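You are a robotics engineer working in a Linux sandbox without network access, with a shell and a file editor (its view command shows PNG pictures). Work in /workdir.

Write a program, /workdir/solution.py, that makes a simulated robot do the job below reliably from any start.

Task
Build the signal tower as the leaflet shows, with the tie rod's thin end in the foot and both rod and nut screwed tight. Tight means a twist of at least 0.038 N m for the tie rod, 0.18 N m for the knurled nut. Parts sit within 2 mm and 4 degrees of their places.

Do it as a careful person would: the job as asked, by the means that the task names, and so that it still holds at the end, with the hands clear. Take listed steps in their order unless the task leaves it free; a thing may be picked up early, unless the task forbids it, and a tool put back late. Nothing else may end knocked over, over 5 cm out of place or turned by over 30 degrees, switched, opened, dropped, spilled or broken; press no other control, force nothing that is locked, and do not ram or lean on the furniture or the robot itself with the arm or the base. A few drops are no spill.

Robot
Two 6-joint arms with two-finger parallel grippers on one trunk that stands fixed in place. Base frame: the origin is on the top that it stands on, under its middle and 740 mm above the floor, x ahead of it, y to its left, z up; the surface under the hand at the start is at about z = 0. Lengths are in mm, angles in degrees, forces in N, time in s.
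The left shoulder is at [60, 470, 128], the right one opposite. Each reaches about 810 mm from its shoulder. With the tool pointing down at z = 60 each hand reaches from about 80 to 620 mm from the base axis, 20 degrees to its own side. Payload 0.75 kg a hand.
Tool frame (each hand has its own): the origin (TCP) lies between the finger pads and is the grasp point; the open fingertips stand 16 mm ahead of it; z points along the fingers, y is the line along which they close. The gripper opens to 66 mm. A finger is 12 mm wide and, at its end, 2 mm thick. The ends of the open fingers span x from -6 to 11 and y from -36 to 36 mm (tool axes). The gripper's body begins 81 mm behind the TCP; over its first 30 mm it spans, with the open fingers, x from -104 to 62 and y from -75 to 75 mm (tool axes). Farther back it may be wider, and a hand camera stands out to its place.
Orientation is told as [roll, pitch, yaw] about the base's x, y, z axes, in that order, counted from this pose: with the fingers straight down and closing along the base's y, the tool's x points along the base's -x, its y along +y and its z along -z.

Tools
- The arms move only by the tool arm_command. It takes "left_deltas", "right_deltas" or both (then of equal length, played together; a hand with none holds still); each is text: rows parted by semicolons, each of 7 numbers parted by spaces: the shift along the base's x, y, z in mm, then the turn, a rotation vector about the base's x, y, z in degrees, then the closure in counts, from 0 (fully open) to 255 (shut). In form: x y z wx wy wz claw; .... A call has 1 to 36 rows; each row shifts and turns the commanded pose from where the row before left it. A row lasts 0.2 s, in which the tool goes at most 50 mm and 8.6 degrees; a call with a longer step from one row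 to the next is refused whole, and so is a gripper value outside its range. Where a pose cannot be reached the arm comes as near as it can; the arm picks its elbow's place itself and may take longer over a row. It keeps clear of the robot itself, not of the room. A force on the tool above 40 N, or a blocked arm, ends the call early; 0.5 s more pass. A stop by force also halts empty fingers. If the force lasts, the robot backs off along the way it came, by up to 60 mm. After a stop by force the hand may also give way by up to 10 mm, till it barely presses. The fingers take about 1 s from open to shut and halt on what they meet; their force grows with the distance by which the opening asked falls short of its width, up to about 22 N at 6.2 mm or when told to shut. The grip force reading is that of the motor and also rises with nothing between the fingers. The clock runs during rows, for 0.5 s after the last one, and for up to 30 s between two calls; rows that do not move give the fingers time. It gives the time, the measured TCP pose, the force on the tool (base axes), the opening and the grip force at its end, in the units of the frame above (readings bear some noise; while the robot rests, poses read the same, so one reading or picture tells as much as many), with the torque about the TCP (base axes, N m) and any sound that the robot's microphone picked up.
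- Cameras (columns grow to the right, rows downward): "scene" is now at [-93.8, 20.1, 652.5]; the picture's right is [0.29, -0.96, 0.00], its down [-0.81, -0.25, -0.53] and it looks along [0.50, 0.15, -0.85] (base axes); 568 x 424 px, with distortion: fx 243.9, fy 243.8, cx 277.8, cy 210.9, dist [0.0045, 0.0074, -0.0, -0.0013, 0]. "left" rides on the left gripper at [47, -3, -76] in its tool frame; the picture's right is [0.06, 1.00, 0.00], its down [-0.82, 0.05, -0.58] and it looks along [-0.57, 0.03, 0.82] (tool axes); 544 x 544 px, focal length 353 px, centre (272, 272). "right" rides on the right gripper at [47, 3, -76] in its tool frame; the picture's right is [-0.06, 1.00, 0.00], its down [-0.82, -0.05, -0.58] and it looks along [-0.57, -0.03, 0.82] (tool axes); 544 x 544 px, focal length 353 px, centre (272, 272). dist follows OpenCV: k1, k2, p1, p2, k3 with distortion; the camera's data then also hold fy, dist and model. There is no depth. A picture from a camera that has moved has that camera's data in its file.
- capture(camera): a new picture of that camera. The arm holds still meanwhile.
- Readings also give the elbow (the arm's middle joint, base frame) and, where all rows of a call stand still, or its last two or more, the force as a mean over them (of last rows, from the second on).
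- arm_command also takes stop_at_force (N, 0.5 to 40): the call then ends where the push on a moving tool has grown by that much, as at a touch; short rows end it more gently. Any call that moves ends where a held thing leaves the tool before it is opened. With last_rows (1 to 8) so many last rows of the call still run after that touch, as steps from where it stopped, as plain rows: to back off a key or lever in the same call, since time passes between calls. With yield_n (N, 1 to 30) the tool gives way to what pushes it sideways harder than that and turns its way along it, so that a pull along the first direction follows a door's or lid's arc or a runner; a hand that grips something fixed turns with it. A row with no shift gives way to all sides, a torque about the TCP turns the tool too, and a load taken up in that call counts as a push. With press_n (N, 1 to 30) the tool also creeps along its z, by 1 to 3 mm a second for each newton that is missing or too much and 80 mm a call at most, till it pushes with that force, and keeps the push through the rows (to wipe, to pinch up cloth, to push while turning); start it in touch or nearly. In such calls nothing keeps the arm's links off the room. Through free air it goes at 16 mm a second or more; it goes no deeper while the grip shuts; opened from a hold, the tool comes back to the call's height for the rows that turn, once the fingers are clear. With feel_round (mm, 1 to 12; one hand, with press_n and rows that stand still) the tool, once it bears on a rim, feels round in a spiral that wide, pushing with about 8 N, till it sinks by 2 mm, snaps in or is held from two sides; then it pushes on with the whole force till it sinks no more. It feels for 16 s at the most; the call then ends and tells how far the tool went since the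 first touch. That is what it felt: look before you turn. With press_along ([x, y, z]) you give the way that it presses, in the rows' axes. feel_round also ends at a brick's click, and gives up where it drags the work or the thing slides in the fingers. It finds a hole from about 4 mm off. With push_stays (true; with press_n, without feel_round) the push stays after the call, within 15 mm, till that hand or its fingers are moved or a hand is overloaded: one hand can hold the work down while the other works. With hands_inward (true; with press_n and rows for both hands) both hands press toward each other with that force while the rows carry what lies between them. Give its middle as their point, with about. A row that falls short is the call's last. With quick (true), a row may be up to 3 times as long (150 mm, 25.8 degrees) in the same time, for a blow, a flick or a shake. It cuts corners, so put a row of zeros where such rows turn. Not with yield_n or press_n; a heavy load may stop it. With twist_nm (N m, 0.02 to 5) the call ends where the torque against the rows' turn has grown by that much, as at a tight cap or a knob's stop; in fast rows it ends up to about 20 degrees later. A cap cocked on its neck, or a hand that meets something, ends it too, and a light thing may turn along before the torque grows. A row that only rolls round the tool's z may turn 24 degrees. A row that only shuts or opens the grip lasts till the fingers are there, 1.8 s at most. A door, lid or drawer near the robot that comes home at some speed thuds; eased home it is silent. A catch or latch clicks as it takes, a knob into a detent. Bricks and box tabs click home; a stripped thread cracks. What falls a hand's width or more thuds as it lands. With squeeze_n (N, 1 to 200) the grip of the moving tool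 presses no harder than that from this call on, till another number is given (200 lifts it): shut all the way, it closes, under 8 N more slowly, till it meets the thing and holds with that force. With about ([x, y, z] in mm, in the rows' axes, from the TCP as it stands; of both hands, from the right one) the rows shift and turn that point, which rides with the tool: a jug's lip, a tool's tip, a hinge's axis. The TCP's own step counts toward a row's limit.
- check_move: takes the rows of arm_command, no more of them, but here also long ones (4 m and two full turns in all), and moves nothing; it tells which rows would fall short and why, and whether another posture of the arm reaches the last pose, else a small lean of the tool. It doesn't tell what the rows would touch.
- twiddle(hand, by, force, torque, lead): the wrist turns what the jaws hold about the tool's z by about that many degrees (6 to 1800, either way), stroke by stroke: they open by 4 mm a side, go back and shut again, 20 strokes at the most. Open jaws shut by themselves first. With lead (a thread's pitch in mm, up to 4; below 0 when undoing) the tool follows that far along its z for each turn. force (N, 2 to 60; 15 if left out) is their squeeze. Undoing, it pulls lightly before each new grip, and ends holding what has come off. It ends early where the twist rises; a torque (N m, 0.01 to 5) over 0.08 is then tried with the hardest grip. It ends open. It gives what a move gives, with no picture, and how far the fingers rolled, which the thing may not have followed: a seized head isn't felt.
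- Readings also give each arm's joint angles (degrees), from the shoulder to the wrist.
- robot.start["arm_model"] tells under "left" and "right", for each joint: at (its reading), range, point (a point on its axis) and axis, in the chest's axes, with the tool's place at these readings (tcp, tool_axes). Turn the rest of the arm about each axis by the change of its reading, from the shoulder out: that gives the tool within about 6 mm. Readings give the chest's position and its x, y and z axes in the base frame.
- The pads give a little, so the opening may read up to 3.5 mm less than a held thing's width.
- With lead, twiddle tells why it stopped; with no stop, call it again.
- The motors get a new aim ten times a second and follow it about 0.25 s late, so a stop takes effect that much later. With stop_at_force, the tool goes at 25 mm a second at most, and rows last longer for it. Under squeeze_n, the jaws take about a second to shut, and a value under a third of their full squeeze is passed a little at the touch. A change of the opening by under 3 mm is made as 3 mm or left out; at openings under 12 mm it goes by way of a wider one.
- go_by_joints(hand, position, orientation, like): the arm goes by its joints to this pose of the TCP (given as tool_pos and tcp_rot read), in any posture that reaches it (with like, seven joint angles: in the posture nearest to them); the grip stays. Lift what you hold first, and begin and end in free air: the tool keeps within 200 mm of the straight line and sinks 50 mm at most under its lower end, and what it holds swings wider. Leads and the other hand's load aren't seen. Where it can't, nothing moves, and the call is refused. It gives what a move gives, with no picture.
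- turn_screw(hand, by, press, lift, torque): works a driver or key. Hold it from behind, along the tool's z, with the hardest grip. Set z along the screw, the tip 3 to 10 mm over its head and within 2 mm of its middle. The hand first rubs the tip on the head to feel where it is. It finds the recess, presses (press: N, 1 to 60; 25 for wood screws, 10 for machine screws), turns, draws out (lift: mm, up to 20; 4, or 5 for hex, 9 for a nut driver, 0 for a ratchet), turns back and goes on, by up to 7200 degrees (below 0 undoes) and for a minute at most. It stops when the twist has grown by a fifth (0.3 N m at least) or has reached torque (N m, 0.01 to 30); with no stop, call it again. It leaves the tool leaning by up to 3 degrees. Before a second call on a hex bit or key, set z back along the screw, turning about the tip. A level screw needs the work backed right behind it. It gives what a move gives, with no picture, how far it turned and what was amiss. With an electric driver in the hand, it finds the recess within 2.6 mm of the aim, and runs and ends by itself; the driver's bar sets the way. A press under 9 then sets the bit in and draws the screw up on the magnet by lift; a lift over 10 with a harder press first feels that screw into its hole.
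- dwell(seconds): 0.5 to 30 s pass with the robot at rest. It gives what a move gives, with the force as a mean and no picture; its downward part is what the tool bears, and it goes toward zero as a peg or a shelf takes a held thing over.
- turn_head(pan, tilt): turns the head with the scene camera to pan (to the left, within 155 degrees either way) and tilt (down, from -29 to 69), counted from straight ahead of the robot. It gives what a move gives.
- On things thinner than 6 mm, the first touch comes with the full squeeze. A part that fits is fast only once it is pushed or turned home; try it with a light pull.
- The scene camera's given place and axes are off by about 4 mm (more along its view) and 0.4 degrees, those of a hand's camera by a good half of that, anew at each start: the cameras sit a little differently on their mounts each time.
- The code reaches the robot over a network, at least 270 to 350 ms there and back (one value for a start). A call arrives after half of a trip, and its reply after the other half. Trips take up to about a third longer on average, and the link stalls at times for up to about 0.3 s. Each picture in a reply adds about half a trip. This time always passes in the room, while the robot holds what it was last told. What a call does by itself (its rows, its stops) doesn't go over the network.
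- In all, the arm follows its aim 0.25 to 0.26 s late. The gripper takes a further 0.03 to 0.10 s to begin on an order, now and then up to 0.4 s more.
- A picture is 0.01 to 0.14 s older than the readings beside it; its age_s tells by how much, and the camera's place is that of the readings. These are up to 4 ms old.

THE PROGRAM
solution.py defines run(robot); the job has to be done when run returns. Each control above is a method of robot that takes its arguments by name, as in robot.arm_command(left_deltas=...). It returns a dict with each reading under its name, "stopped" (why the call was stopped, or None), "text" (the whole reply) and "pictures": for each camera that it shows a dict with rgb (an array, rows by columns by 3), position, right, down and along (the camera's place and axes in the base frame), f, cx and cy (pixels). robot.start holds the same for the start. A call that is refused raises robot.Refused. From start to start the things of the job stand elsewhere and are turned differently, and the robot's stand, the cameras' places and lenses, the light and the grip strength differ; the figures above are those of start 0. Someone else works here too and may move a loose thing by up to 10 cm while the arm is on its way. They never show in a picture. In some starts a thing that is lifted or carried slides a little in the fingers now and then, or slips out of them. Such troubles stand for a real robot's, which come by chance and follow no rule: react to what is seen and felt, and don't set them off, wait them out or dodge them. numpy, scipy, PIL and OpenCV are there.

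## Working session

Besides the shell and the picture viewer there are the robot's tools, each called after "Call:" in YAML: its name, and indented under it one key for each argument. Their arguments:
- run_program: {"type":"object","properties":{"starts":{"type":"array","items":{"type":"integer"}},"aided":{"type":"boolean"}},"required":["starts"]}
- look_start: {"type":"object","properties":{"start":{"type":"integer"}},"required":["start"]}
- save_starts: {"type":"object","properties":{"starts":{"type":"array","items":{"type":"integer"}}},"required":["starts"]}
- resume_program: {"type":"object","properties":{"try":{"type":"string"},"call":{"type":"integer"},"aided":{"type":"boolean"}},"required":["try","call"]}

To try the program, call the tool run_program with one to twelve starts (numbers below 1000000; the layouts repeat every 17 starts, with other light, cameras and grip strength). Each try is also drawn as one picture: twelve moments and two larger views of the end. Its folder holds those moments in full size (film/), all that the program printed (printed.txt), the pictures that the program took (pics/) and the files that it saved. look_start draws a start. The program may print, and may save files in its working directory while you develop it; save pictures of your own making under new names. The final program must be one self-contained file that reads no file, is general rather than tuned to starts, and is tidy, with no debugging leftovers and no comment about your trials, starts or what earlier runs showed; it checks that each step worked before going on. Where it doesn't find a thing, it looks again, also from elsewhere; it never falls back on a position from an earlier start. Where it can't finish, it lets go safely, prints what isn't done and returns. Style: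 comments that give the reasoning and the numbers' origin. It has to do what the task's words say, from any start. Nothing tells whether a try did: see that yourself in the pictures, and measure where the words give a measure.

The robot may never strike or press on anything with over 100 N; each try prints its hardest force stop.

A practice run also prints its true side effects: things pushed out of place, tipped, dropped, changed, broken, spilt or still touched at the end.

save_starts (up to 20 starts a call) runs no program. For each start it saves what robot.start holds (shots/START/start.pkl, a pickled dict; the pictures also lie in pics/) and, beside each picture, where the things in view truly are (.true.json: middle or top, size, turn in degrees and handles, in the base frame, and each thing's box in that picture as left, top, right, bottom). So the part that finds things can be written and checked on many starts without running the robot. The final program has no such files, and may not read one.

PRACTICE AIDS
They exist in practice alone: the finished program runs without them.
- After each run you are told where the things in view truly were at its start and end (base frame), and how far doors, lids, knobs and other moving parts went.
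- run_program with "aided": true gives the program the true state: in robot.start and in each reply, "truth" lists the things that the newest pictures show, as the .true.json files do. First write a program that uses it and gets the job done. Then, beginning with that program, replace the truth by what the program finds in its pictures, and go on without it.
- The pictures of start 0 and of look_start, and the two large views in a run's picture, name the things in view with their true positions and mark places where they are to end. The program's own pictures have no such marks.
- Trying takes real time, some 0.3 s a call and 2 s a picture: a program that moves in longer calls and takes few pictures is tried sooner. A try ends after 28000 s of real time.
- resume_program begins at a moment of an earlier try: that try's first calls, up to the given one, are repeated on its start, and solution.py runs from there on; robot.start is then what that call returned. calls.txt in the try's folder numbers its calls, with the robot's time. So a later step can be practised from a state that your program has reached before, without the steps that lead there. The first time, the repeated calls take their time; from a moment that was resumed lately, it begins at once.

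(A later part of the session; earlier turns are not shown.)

View /workdir/runs/021_start0/film.png

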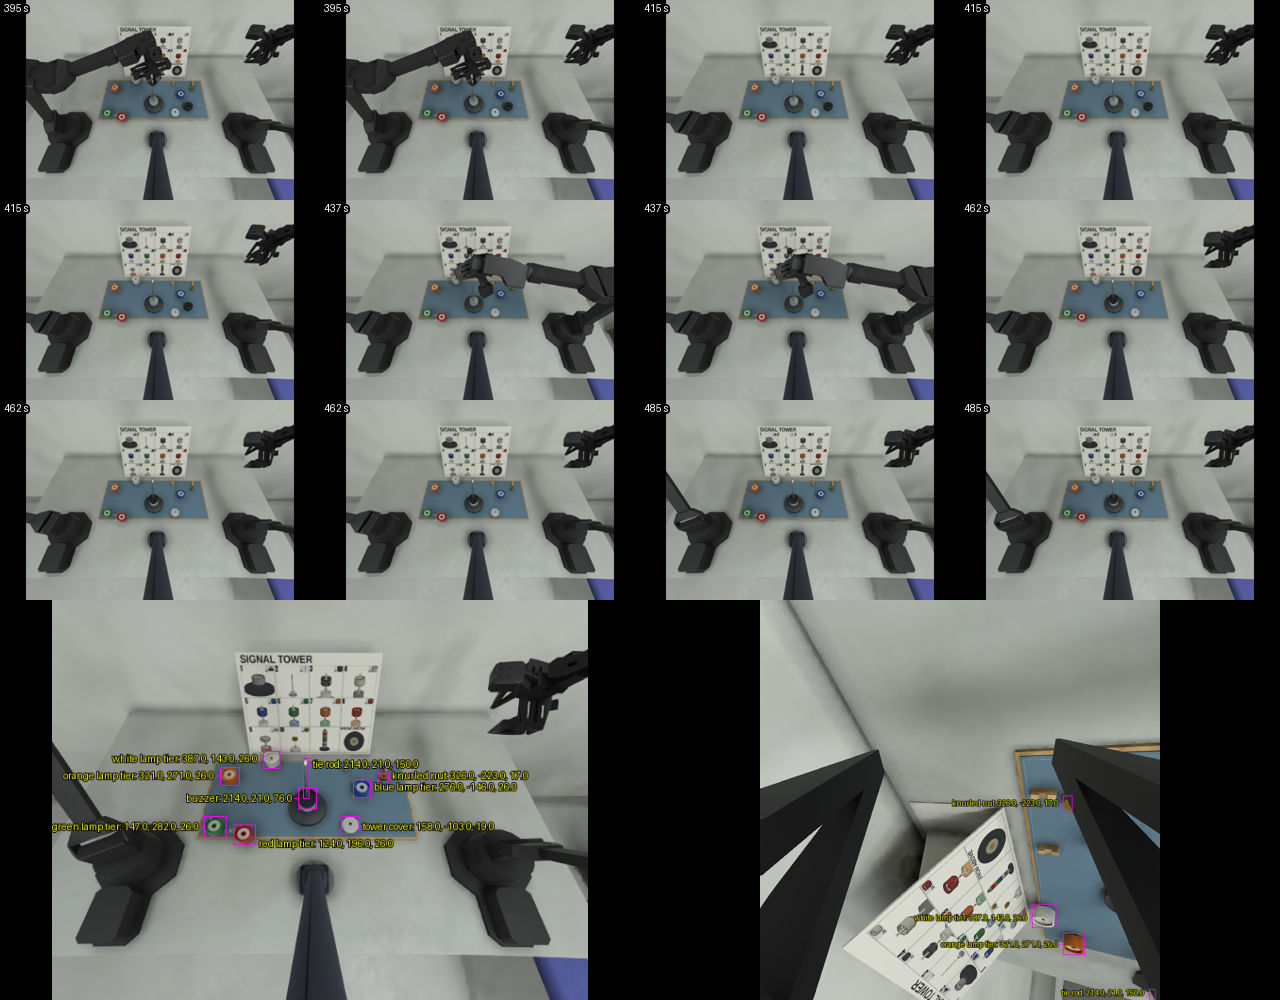

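```bash
cd /workdir; ls; ls src dev runs; wc -l src/*.py; cat src/10_base.py src/20_arm.py
```

```text
dev
pics
runs
shots
solution.py
src
start0
dev:
D.pkl
G.pkl
__pycache__
build.sh
c1.py
c2.py
c3.py
c4.py
c5.py
c6.py
e1.py
e2.py
e3.py
e4.py
e5.py
e6.py
e7.py
e8.py
e9.py
h1.py
harness.py
j1.py
j2.py
kin.py
lib.py
mont.py
plot.py
s1.py
s2.py
s3.py
s4.py
s5.py
s6.py
s7.py
s8.py
s9.py
show.py
t1.py
t2.py
t3.py
t4.py
t5.py
t6.py
t7.py
t8.py
t9.py
tower.py
vis0.py
x1.py

runs:
002_start1
003_start1
004_start1
006_start1
006_start13
007_start6
008_start0
009_start0
010_start0
011_start0
012_start0
013_start0
014_start0
015_start0
016_start0
017_start0
018_start0
019_start0
020_start0
021_start0

src:
10_base.py
20_arm.py
30_view.py
35_kit.py
40_room.py
50_robot.py
  110 src/10_base.py
  128 src/20_arm.py
  232 src/30_view.py
  133 src/35_kit.py
  125 src/40_room.py
  202 src/50_robot.py
  930 total
"""Build the signal tower: tie rod, buzzer, five lamp tiers, cover and knurled nut.

The arms read several degrees off and the fits are a fraction of a millimetre, so the program
first calibrates each arm against the kit's board with its hand camera, then finds every part by
fitting its known outline to the pictures, and looks again before each grasp and each fit.

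Lengths are in mm, angles in degrees. Poses are 4 x 4 matrices in the base frame.
"""
import copy
import functools

import cv2
import numpy as np
from scipy.optimize import linear_sum_assignment
from scipy.spatial.transform import Rotation

X, Y, Z = np.eye(3)


class Failed(Exception):
    """A step did not work; the text tells which."""


# ---------------------------------------------------------------------------------- geometry

def norm(v):
    return np.linalg.norm(v, axis=-1)


def unit(v):
    return v / np.maximum(norm(v), 1e-12)[..., None]


def wrap(degrees):
    return (degrees + 180) % 360 - 180


def angle(a, b):
    return np.degrees(np.arccos(np.clip((unit(a) * unit(b)).sum(-1), -1, 1)))


def turn(axis, degrees):
    """Poses that turn about the x, y or z axis (0, 1, 2); degrees may be an array."""
    a = np.radians(degrees)
    i, j = (axis + 1) % 3, (axis + 2) % 3
    T = np.tile(np.eye(4), np.shape(a) + (1, 1))
    T[..., i, i] = T[..., j, j] = np.cos(a)
    T[..., j, i] = np.sin(a)
    T[..., i, j] = -np.sin(a)
    return T


def shift(p):
    T = np.tile(np.eye(4), np.shape(p)[:-1] + (1, 1))
    T[..., :3, 3] = p
    return T


def twist(v):
    """Poses from six numbers each: a shift and a rotation vector."""
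    v = np.asarray(v, float)
    T = shift(v[..., :3])
    T[..., :3, :3] = Rotation.from_rotvec(v[..., 3:], degrees=True).as_matrix()
    return T


def untwist(T):
    return np.concatenate([T[..., :3, 3], Rotation.from_matrix(T[..., :3, :3]).as_rotvec(degrees=True)], -1)


def apply(T, points):
    return points @ np.swapaxes(T[..., :3, :3], -1, -2) + T[..., None, :3, 3]


def origin(T):
    return T[..., :3, 3]


def axis_of(T):
    return T[..., :3, 2]


def along(point, direction):
    """A pose at the point with its z along the direction, turned no more than that takes."""
    w = np.cross(Z, direction)
    w = unit(w) if norm(w) > 1e-9 else X
    return twist(np.r_[point, w * angle(Z, direction)])


def between(A, B, steps):
    """The poses on the straight way from A to B, both included."""
    return A @ twist(np.linspace(0, 1, steps + 1)[:, None] * untwist(inv(A) @ B))


def circle(count):
    a = np.arange(count) * 2 * np.pi / count
    return np.c_[np.cos(a), np.sin(a), 0 * a]


def cylinder_hull(pose, radius, low, high):
    return apply(pose, np.r_[circle(24) * radius + low * Z, circle(24) * radius + high * Z])


def jacobian(function, x):
    """The function's value at x and its derivatives, by finite differences."""
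    value = function(x)
    return value, np.stack([(function(x + d * 1e-3) - value) / 1e-3 for d in np.eye(len(x))], -1)


inv = np.linalg.inv


# ---------------------------------------------------------------------------------- the arms

# Links and joint ranges are those of robot.start["arm_model"].
SHOULDER = np.array([60.0, 470.0, 128.0])
UPPER_ARM = np.array([59.55, 0.0, 300.0])
FOREARM, HAND = 300.0, 199.7
JOINT_MIN = np.array([-175, -104, 2, -175, -105, -175])
JOINT_MAX = np.array([175, 70, 178, 175, 126, 175])
POINTING_DOWN = turn(1, 180)                    # the pose from which orientations are counted

# What is unknown about an arm, with its expected size: six joint offsets, the shift and lean of
# its base (which also take up the scene camera's error) and the seat of its camera.
ARM_SPREAD = np.array([1.5, 1.5, 1.5, 3, 3, 3, 9, 9, 3, .3, .3, 2, 2, 2, .25, .25, .25])
PICTURE_SPREAD = np.array([.35, .35, .35, .06, .06, .06])     # what that model leaves unexplained


def chain(q):
    """Elbow, wrist and tool poses for joint angles q, seen from the shoulder."""
    elbow = turn(2, q[..., 0]) @ turn(1, q[..., 1]) @ shift(UPPER_ARM) @ turn(1, q[..., 2])
    wrist = elbow @ shift(Z * FOREARM) @ turn(2, q[..., 3]) @ turn(1, q[..., 4])
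    return elbow, wrist, wrist @ turn(2, q[..., 5]) @ shift(Z * HAND)


def solve_chain(T):
    """Joint angles for tool poses seen from the shoulder; NaN out of reach.

    Elbow up and wrist bent one way only: between two such postures the joints can move straight
    without passing the wrist's singularity.
    """
    w = origin(T) - axis_of(T) * HAND
    out, upper = np.hypot(w[..., 0], w[..., 1]), norm(UPPER_ARM)
    c = (norm(w) ** 2 - upper ** 2 - FOREARM ** 2) / (2 * upper * FOREARM)
    bend = np.arccos(np.where(np.abs(c) <= 1, c, np.nan))
    crank = np.arctan2(UPPER_ARM[0], UPPER_ARM[2])
    lean = np.arctan2(out, w[..., 2]) - np.arctan2(FOREARM * np.sin(bend), upper + FOREARM * c)
    q1, q2, q3 = np.degrees([np.arctan2(w[..., 1], w[..., 0]), lean - crank, bend + crank])
    W = turn(1, -q2 - q3) @ turn(2, -q1) @ T
    q4, q5, q6 = np.degrees([np.arctan2(W[..., 1, 2], W[..., 0, 2]), np.arccos(np.clip(W[..., 2, 2], -1, 1)),
                             np.arctan2(W[..., 2, 1], -W[..., 2, 0])])
    return np.stack([q1, q2, q3, q4, q5, q6], -1)


def sag_and_friction(q):
    """How far the joints rest from their command, and the half width of their dead band.

    Both grow with gravity's torque (N m, from the link masses of this kind of arm); the factors
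    are fitted to the difference between commanded and read angles.
    """
    elbow, wrist, tool = chain(q)
    masses = [(0.8, origin(elbow) * 0.65), (0.73, origin(elbow) + axis_of(elbow) * 186),
              (0.71, origin(wrist) + axis_of(wrist) * 92)]

    def torque(pivot, about, carried):
        return sum(9.81e-3 * m * (np.cross(p - pivot, -Z) * about).sum(-1) for m, p in carried)

    shoulder_t = torque(0, elbow[..., :3, 1], masses)
    elbow_t = torque(origin(elbow), elbow[..., :3, 1], masses[1:])
    roll_t = torque(origin(wrist), axis_of(elbow), masses[2:])
    one = np.ones_like(roll_t)
    sag = np.stack([0 * one, 0.18 * shoulder_t, 0.17 * elbow_t, 1.2 * roll_t, 0 * one, 0 * one], -1)
    band = np.stack([0.32 * one, 0.14 + 0.08 * np.abs(shoulder_t), 0.11 * elbow_t, 0.12 * one, 0.05 * one, 0.2 * one], -1)
    return sag, band


class Arm:
    """One arm: where its readings put the tool, and where the tool truly is."""

    def __init__(self, name):
        self.name = name
        self.side = 1 if name == "left" else -1
        self.nominal_base = shift(SHOULDER * [1, self.side, 1])
        # The hand camera's seat (columns: right, down, along) as its pictures' data give it.
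        right, ahead = unit(np.array([[0.06 * self.side, 0.9982, 0], [-0.5738, 0.0345 * self.side, 0.8183]]))
        self.nominal_seat = shift([47.1, -2.85 * self.side, -76.4])
        self.nominal_seat[:3, :3] = np.c_[right, unit(np.cross(ahead, right)), unit(ahead - right * (ahead @ right))]
        self.errors = np.zeros(len(ARM_SPREAD))
        self.covariance = np.diag(ARM_SPREAD ** 2)
        self.sightings = []
        self.q = self.command = self.gap = None
        self.command_known = False
        self.claw = 0

    def base(self, errors):
        return self.nominal_base @ twist(np.r_[errors[6:11], 0])

    def links(self, q):
        return [self.base(self.errors) @ T for T in chain(q + self.errors[:6])]

    def tool(self, q=None):
        return self.links(self.q if q is None else q)[2]

    def seat(self, errors=None):
        return self.nominal_seat @ twist((self.errors if errors is None else errors)[11:])

    def camera(self, q, errors):
        return self.base(errors) @ chain(q + errors[:6])[2] @ self.seat(errors)

    def joints(self, T):
        """The readings at which the tool truly stands at T."""
        return wrap(solve_chain(inv(self.base(self.errors)) @ T) - self.errors[:6])

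    def read_joints(self, T):
        """The joint angles behind a pose as the robot reports it."""
        return solve_chain(inv(self.nominal_base) @ T)

    def expect_camera(self, q):
        """The camera's pose at q and that pose's covariance, in the camera's axes."""
        T = self.camera(q, self.errors)
        _, J = jacobian(lambda e: untwist(inv(T) @ self.camera(q, e)), self.errors)
        return T, J @ self.covariance @ J.T + np.diag(PICTURE_SPREAD ** 2)

    def learn(self, q, seen, information):
        """Add a picture whose camera pose was measured, and refit the errors to all of them."""
        information = np.linalg.solve(np.eye(6) + information * PICTURE_SPREAD ** 2, information)
        values, vectors = np.linalg.eigh((information + information.T) / 2)
        self.sightings.append((q, inv(seen), (vectors * np.sqrt(np.maximum(values, 0))).T))
        qs, back, roots = map(np.array, zip(*self.sightings))
        for _ in range(4):
            r, J = jacobian(lambda e: (roots @ untwist(back @ self.camera(qs, e))[..., None])[..., 0], self.errors)
            H, g = np.diag(ARM_SPREAD ** -2), self.errors / ARM_SPREAD ** 2
            # A picture that disagrees with the rest by more than chance (6 degrees of freedom) counts less.
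            left = r - J @ np.linalg.solve(H + np.einsum("nij,nik->jk", J, J), g + np.einsum("nij,ni->j", J, r))
            weight = 1 / (1 + (left ** 2).sum(1) / 12)
            H = H + np.einsum("n,nij,nik->jk", weight, J, J)
            self.errors = self.errors - np.linalg.solve(H, g + np.einsum("n,nij,ni->j", weight, J, r))
        self.covariance = inv(H)
```

```bash
cd /workdir; cat src/40_room.py src/50_robot.py
```

```text
# ---------------------------------------------------------------------------------- free space

def finger_corners(gap, side):
    """Corners of one finger's sections from tip to root, in the tool frame: (sections, 4, 3)."""
    #            z  x from  x to  thickness
    sections = [(18, -3, 8, 3), (8, -6, 11, 6), (-3, -8, 12, 9), (-16, -14, 17, 13), (-30, -21, 23, 18),
                (-45, -29, 29, 23), (-62, -30, 30, 30), (-78, -30, 30, 36)]
    return np.array([[(x, side * (gap / 2 + y), z) for x in (low, high) for y in (0, thick)]
                     for z, low, high, thick in sections], float)


def hand_balls(gap):
    """Balls (x, y, z, radius) that cover the hand, in the tool frame."""
    fingers = np.vstack([finger_corners(gap, side).reshape(-1, 3) for side in (-1, 1)])
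    rail = [(x, y, -93, 13) for x in (-12, 12) for y in np.linspace(-64, 64, 7)]
    camera = [(50, y, z, 8) for y in (-6, 6) for z in (-80, -90)] + [(34, 0, -92, 12)]
    bracket = [(x, y, z, 12) for y in (-11, 11) for x, z in ((-88, -106), (-93, -118), (-65, -104), (-40, -102))]
    motor = [(0, 0, z, 36) for z in (-125, -160, -200)]
    return np.vstack([np.c_[fingers, np.zeros(len(fingers))], rail, camera, bracket, motor])


def shape_balls(shape, pose):
    """Balls that cover a shape's outside."""
    if shape is ROD:
        points, radius = np.linspace(4, ROD.height - 4, 20)[:, None] * Z, ROD.radius
    else:
        a, radius = np.arange(10) * np.pi / 5, 2.0
        ring = np.c_[np.cos(a), np.sin(a), 0 * a] * (shape.radius - radius)
        points = np.r_[ring + Z * radius, ring + Z * (shape.height - radius)]
    return np.c_[apply(pose, points), np.full(len(points), radius)]


def arm_balls(arm, q, gap, load=None):
    """Centres and radii of the balls that cover an arm and its load at joint angles q."""
    elbow, _, tool = arm.links(q)
    balls = hand_balls(gap) if load is None else np.r_[hand_balls(gap), load]
    forearm = apply(elbow, np.linspace(0, 250, 6)[:, None] * Z)
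    upper = origin(arm.nominal_base) + (origin(elbow) - origin(arm.nominal_base))[..., None, :] * np.array([[0.5], [0.75]])
    return np.concatenate([apply(tool, balls[:, :3]), forearm, upper], -2), np.r_[balls[:, 3], [42] * 8]


class Room:
    """What the arms must keep off: upright and lying cylinders by name, the table and the leaflet."""

    def __init__(self):
        self.board = None
        # The head's post rises from a foot at the base's origin.
        self.things = {"post foot": (np.eye(4), 62, 0, 70), "post": (along(np.zeros(3), [-0.1, 0, 1]), 32, 0, 700)}

    def put(self, name, shape, pose):
        self.things[name] = (pose, shape.radius, 0, shape.height)

    def floor(self, points):
        """The height of what lies under the points: the board or the table."""
        on_board = (np.abs(apply(inv(self.board), points)[..., :2]) < BOARD_HALF).all(-1)
        return np.where(on_board, BOARD_TOP, 0.0)

    def distance(self, points, ignore=()):
        d = np.full(points.shape[:-1], np.inf)
        if "floor" not in ignore:
            d = points[..., 2] - self.floor(points)
        # The leaflet stands at least 15 mm behind the board, up to 60 mm off its middle; it is
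        # 420 mm wide and 265 mm high and leans back by 25 degrees or more.
        x, y, z = np.moveaxis(apply(inv(self.board), points), -1, 0)
        front = (BOARD_HALF[0] + 15 - x) * np.cos(np.radians(25)) + z * np.sin(np.radians(25))
        d = np.minimum(d, np.maximum(front, np.maximum(np.abs(y) - 270, z - 270)))
        for name, (pose, radius, low, high) in self.things.items():
            if name not in ignore:
                p = apply(inv(pose), points)
                out, off = np.hypot(p[..., 0], p[..., 1]) - radius, np.maximum(low - p[..., 2], p[..., 2] - high)
                d = np.minimum(d, np.hypot(np.maximum(out, 0), np.maximum(off, 0)) + np.minimum(np.maximum(out, off), 0))
        return d


def comfort(q):
    """Degrees to the nearest joint limit, the stretched elbow or the straight wrist; < 0 out of reach."""
    margin = np.minimum(np.minimum(q - JOINT_MIN, JOINT_MAX - q).min(-1), np.minimum(q[..., 2] - 14, q[..., 4] - 10))
    return np.nan_to_num(margin, nan=-99)


JOINT_SWEEP = np.array([1, 1, 1, 0.5, 0.5, 0.3])        # the wrist's joints sweep less room than the others


def joint_line(a, b, step=2.0):
    return np.linspace(a, b, int(np.abs((b - a) * JOINT_SWEEP).max() / step) + 2)


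def find_route(start, goal, clearance, rng):
    """Joint postures from start to goal between which straight moves stay clear, or None.

    Two random trees grow from the ends until they meet.
    """
    ends = np.array([start, goal])
    room_at_ends = clearance(ends)

    def farthest(a, b):
        """The last posture on the way from a to b that keeps 22 mm off everything, or less
        near an end that is itself closer to something."""
        qs = joint_line(a, b)
        need = np.minimum(22, (room_at_ends - 1.5 + norm((qs[:, None] - ends) * JOINT_SWEEP)).min(1))
        blocked = np.flatnonzero(clearance(qs) < need)
        return qs[max(blocked[0] - 2, 0)] if len(blocked) else b

    def grow(tree, aim):
        path = min(tree, key=lambda path: norm((path[-1] - aim) * JOINT_SWEEP))
        tree.append(path + [farthest(path[-1], aim)])
        return tree[-1]

    trees = [[start]], [[goal]]
    for k in range(500):
        aim = start + (goal - start) * rng.random() + rng.normal(size=6) * rng.uniform(5, 35) if k else start
        if k and comfort(aim) < 3:
            continue
        one = grow(trees[k % 2], aim)
        two = grow(trees[1 - k % 2], one[-1])
        if two[-1] is one[-1]:
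            path = two + one[::-1] if k % 2 else one + two[::-1]
            route = [start]
            while len(path) > 1:
                path = path[next((j for j in range(len(path) - 1, 1, -1) if farthest(path[0], path[j]) is path[j]), 1):]
                route.append(path[0])
            return route
    return None


# ---------------------------------------------------------------------------------- moving and looking

# Points whose hull hides what a finger hides in its own camera's picture; y counts from its pad.
FINGER_OUTLINE = np.array([(8, 1, 18), (-3, 1, 18), (-12, 0, -60), (-13, 0, -74), (26, 0, -40), (26, 45, -55), (-13, 45, -74)])


def tool_pose(point, heading, lean):
    """The tool at a point, leaning from straight down: its camera on top for lean > 0, below for
    lean < 0. The hand's back lies toward the heading for lean > 0. Arguments may be arrays."""
    return shift(point) @ turn(2, heading) @ turn(1, lean) @ POINTING_DOWN


class Workplace:
    """The robot with what it knows about itself and about the room."""

    def __init__(self, robot):
        self.robot = robot
        self.rng = np.random.default_rng(0)
        self.arms = [Arm("left"), Arm("right")]
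        self.room = Room()
        self.foot = None
        self.loads = {}                     # arm: (shape, its pose in the tool frame)
        self.casts = {camera: colour_cast(picture) for camera, picture in robot.start["pictures"].items()}
        self.read(robot.start)

    def read(self, reply):
        self.reply = reply
        for arm in self.arms:
            T = shift(np.array(reply[arm.name + "_tool_pos"], float))
            T[:3, :3] = Rotation.from_euler("xyz", reply[arm.name + "_tcp_rot"], degrees=True).as_matrix()
            arm.q = arm.read_joints(T @ POINTING_DOWN)
            arm.gap = reply[arm.name + "_finger_gap"]
        return reply

    def other(self, arm):
        return self.arms[arm is self.arms[0]]

    # ---- free space

    def clearance(self, arm, qs, gap=None, ignore=(), load=None, above=-np.inf):
        """The least distance of the arm and its load from anything else, for each posture.

        With above, all up to that height counts as taken: a part may lie where it was not seen.
        """
        load = load or self.loads.get(arm)
        centres, radii = arm_balls(arm, qs, arm.gap if gap is None else gap, load and shape_balls(*load))
        least = (np.minimum(self.room.distance(centres, ignore), centres[..., 2] - above) - radii).min(-1)
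        if "arm" not in ignore:
            other = self.other(arm)
            theirs, their_radii = arm_balls(other, other.q, other.gap)
            near = norm(centres[..., -9:-8, :] - theirs).min(-1) < 450
            apart = norm(centres[near][:, :, None] - theirs) - radii[:, None] - their_radii
            least[near] = np.minimum(least[near], apart.min((1, 2), initial=np.inf))
        # The arm's own base is a block about 110 mm in radius, up to a little over the shoulder.
        own = centres[..., :-8, :] - origin(arm.nominal_base)
        return np.minimum(least, (np.maximum(norm(own[..., :2]) - 110, own[..., 2] - 40) - radii[:-8]).min(-1))

    # ---- motion

    def command_joints(self, arm, q):
        """Set the commanded pose outright, so that it is known again; q must be near and in free air."""
        aim = q - sag_and_friction(q)[0]
        T = arm.nominal_base @ chain(aim)[2]
        rpy = Rotation.from_matrix((T @ inv(POINTING_DOWN))[:3, :3]).as_euler("xyz", degrees=True)
        like = np.insert(aim * [-arm.side, 1, 1, -arm.side, 1, -arm.side], 2, 0)     # the left arm counts three joints backward
        self.read(self.robot.go_by_joints(hand=arm.name, position=origin(T).tolist(), orientation=rpy.tolist(), like=like.tolist()))
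        arm.command, arm.command_known = T, True

    def send(self, arm, poses, **options):
        """Command nominal poses, a row each; returns why the robot stopped early, or None."""
        for first in range(0, len(poses), 36):
            rows = []
            for T in poses[first:first + 36]:
                row = np.r_[origin(T) - origin(arm.command), untwist(T @ inv(arm.command))[3:]]
                rows.append(" ".join(f"{v:.4f}" for v in row) + f" {arm.claw}")
                arm.command = T
            reply = self.read(self.robot.arm_command(**{arm.name + "_deltas": ";".join(rows)}, **options))
            if reply["stopped"]:
                # A stop sets the commanded pose to where the tool was just then, which is not told.
                arm.command, arm.command_known = arm.nominal_base @ chain(arm.q)[2], False
                return reply["stopped"]
        return None

    def follow(self, arm, qs, pace=40.0, **options):
        """Move through a dense line of postures at up to pace mm a row, easing in and out.

        Each joint is commanded ahead by its sag and by its dead band in the way it is going.
        """
        tools = chain(qs)[2]
        steps = untwist(inv(tools[:-1]) @ tools[1:])
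        # Rows may turn by 8.6 degrees; a margin is left for the lead that is added below.
        cost = np.maximum(norm(steps[:, :3]) / pace, np.maximum(norm(steps[:, 3:]), np.abs(np.diff(qs, axis=0)).max(1)) / 7)
        travelled = np.r_[0, np.cumsum(cost + 1e-6)]
        speeds = np.ones(int(travelled[-1] - 0.8) + 3 if travelled[-1] > 0.8 else 2)
        speeds[[0, -1]] = 0.4
        marks = np.r_[0, np.cumsum(speeds)] / speeds.sum() * travelled[-1]
        qs = np.stack([np.interp(marks, travelled, column) for column in qs.T], 1)
        sag, band = sag_and_friction(qs)
        # A joint at rest keeps its lead; one that rests with more than the usual lead needs that much.
        lead, aims = arm.read_joints(arm.command) - arm.q + sag[0], []
        for k in range(1, len(qs)):
            way = np.sign(qs[k] - qs[k - 1]) * (np.abs(qs[k] - qs[k - 1]) > 0.005)
            needed = np.clip(way * lead, band[k], band[k] + 0.6) if np.abs(qs[k] - qs[0]).max() < 8 else band[k]
            lead = np.where(way == 0, lead, way * needed)
            aims.append(qs[k] - sag[k] + lead)
        aims = np.array(aims)
        poses = list(arm.nominal_base @ chain(aims)[2])
        step = untwist(inv(arm.command) @ poses[0])
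        lead_in = between(arm.command, poses[0], int(max(norm(step[:3]) / 45, norm(step[3:]) / 8)) + 1)
        return self.send(arm, [*lead_in[1:], *poses[1:]], **options)

    def travel(self, arm, q, ignore=()):
        """Go to a posture through free air."""
        if not arm.command_known:
            self.command_joints(arm, arm.q)
        route = find_route(arm.q, q, lambda qs: self.clearance(arm, qs, ignore=ignore, above=45), self.rng)
        if route is None:
            raise Failed(f"no free way for the {arm.name} arm")
        for corner in route[1:]:
            stop = self.follow(arm, joint_line(arm.q, corner, 1.0))
            if stop:
                raise Failed(f"the {arm.name} arm was stopped on its way: {stop}")

    def straight(self, arm, T, pace=20.0, **options):
        """Move the tool straight to T; returns why it stopped early, or None."""
        qs = arm.joints(between(arm.tool(), T, 30))
        if np.isnan(qs).any():
            raise Failed(f"the {arm.name} arm does not reach")
        return self.follow(arm, qs, pace, **options)

    def settle(self, arm, point, target, tolerance, height_tolerance=1.5, tries=8):
        """Bring a point of the tool frame to the target, by the three big joints alone.

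        The wrist's joints stick and then jump by half a degree, so they are left at rest; so is
        any big joint that need not move. Returns the error left.
        """
        def place(q):
            return apply(arm.tool(np.r_[q, arm.q[3:]]), point[None])[0]

        for attempt in range(tries + 1):
            now, J = jacobian(place, arm.q[:3])
            error = target - now
            if attempt == tries or norm(error[:2]) < tolerance and abs(error[2]) < height_tolerance:
                return error
            scale = 1 / np.array([tolerance, tolerance, height_tolerance])
            options = []
            for used in ([0], [1], [2], [0, 1], [0, 2], [1, 2], [0, 1, 2]):
                step = np.zeros(6)
                step[used] = np.linalg.lstsq(J[:, used] * scale[:, None], error * scale, rcond=None)[0]
                # A joint that moves comes to rest some 0.08 degrees off.
                cost = (((error - J @ step[:3]) * scale) ** 2).sum() + ((0.08 * J[:, used] * scale[:, None]) ** 2).sum()
                options.append((cost if cost > 0 else 0, step))
            self.follow(arm, np.array([arm.q, arm.q + min(options, key=lambda o: o[0])[1]]), 10)

    def grip(self, arm, gap, **options):
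        """Open the fingers to a gap, or shut them with gap 0; returns the opening reached."""
        arm.claw = int(round(255 * (1 - gap / 66)))
        self.send(arm, [arm.command], **options)
        return arm.gap

    # ---- pictures

    def look(self, arm):
        """A picture of the hand's camera; where it shows the board, it also refines the arm's model."""
        view = self.capture(arm.name)
        q = arm.read_joints(view.pose @ inv(arm.nominal_seat))
        view.pose, covariance = arm.expect_camera(q)
        for side in (-1, 1):
            view.hide(apply(arm.tool(q), (FINGER_OUTLINE + Y * arm.gap / 2) * [1, side, 1]))
        view.free = cv2.erode(view.free, np.ones((7, 7), np.uint8))
        background = copy.copy(view)
        background.free = view.free.copy()
        for name, (pose, radius, low, high) in self.room.things.items():
            if name not in ("foot", "foot base"):
                background.hide(cylinder_hull(pose, radius + 2, low, high))
        for holder, (shape, pose) in self.loads.items():
            background.hide(shape.hull(holder.tool() @ pose, 3))
        view.registered = register(background, covariance, self.room.board, self.foot, self.rng)
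        if view.registered:
            arm.learn(q, *view.registered)
        view.q = q
        view.pose = arm.camera(q, arm.errors)
        return view

    def viewpoints(self, arm, target, distance, slant, side=Z):
        """Free postures, nearest first, whose camera looks at the target from within slant degrees of a side."""
        count = 600
        cameras = (along(target, side) @ turn(2, self.rng.uniform(0, 360, count)) @ turn(1, 180 - slant * self.rng.random(count) ** 0.5)
                   @ turn(2, self.rng.uniform(0, 360, count)) @ shift(-Z * distance * self.rng.uniform(0.9, 1.1, (count, 1))))
        qs = arm.joints(cameras @ inv(arm.seat()))
        qs = qs[comfort(qs) > 6]
        qs = qs[self.clearance(arm, qs, above=45) > 30]
        return qs[np.argsort(np.abs(qs - arm.q).max(1))]

    def park(self, arm):
        """Fold the arm up at its own side, out of the cameras' and the other arm's way."""
        self.travel(arm, np.array([-5 * arm.side, -25, 115, 0, 70, np.clip(arm.q[5], -120, 120)]))

    def capture(self, camera):
        return View(self.robot.capture(camera=camera)["pictures"][camera], self.casts[camera])
```

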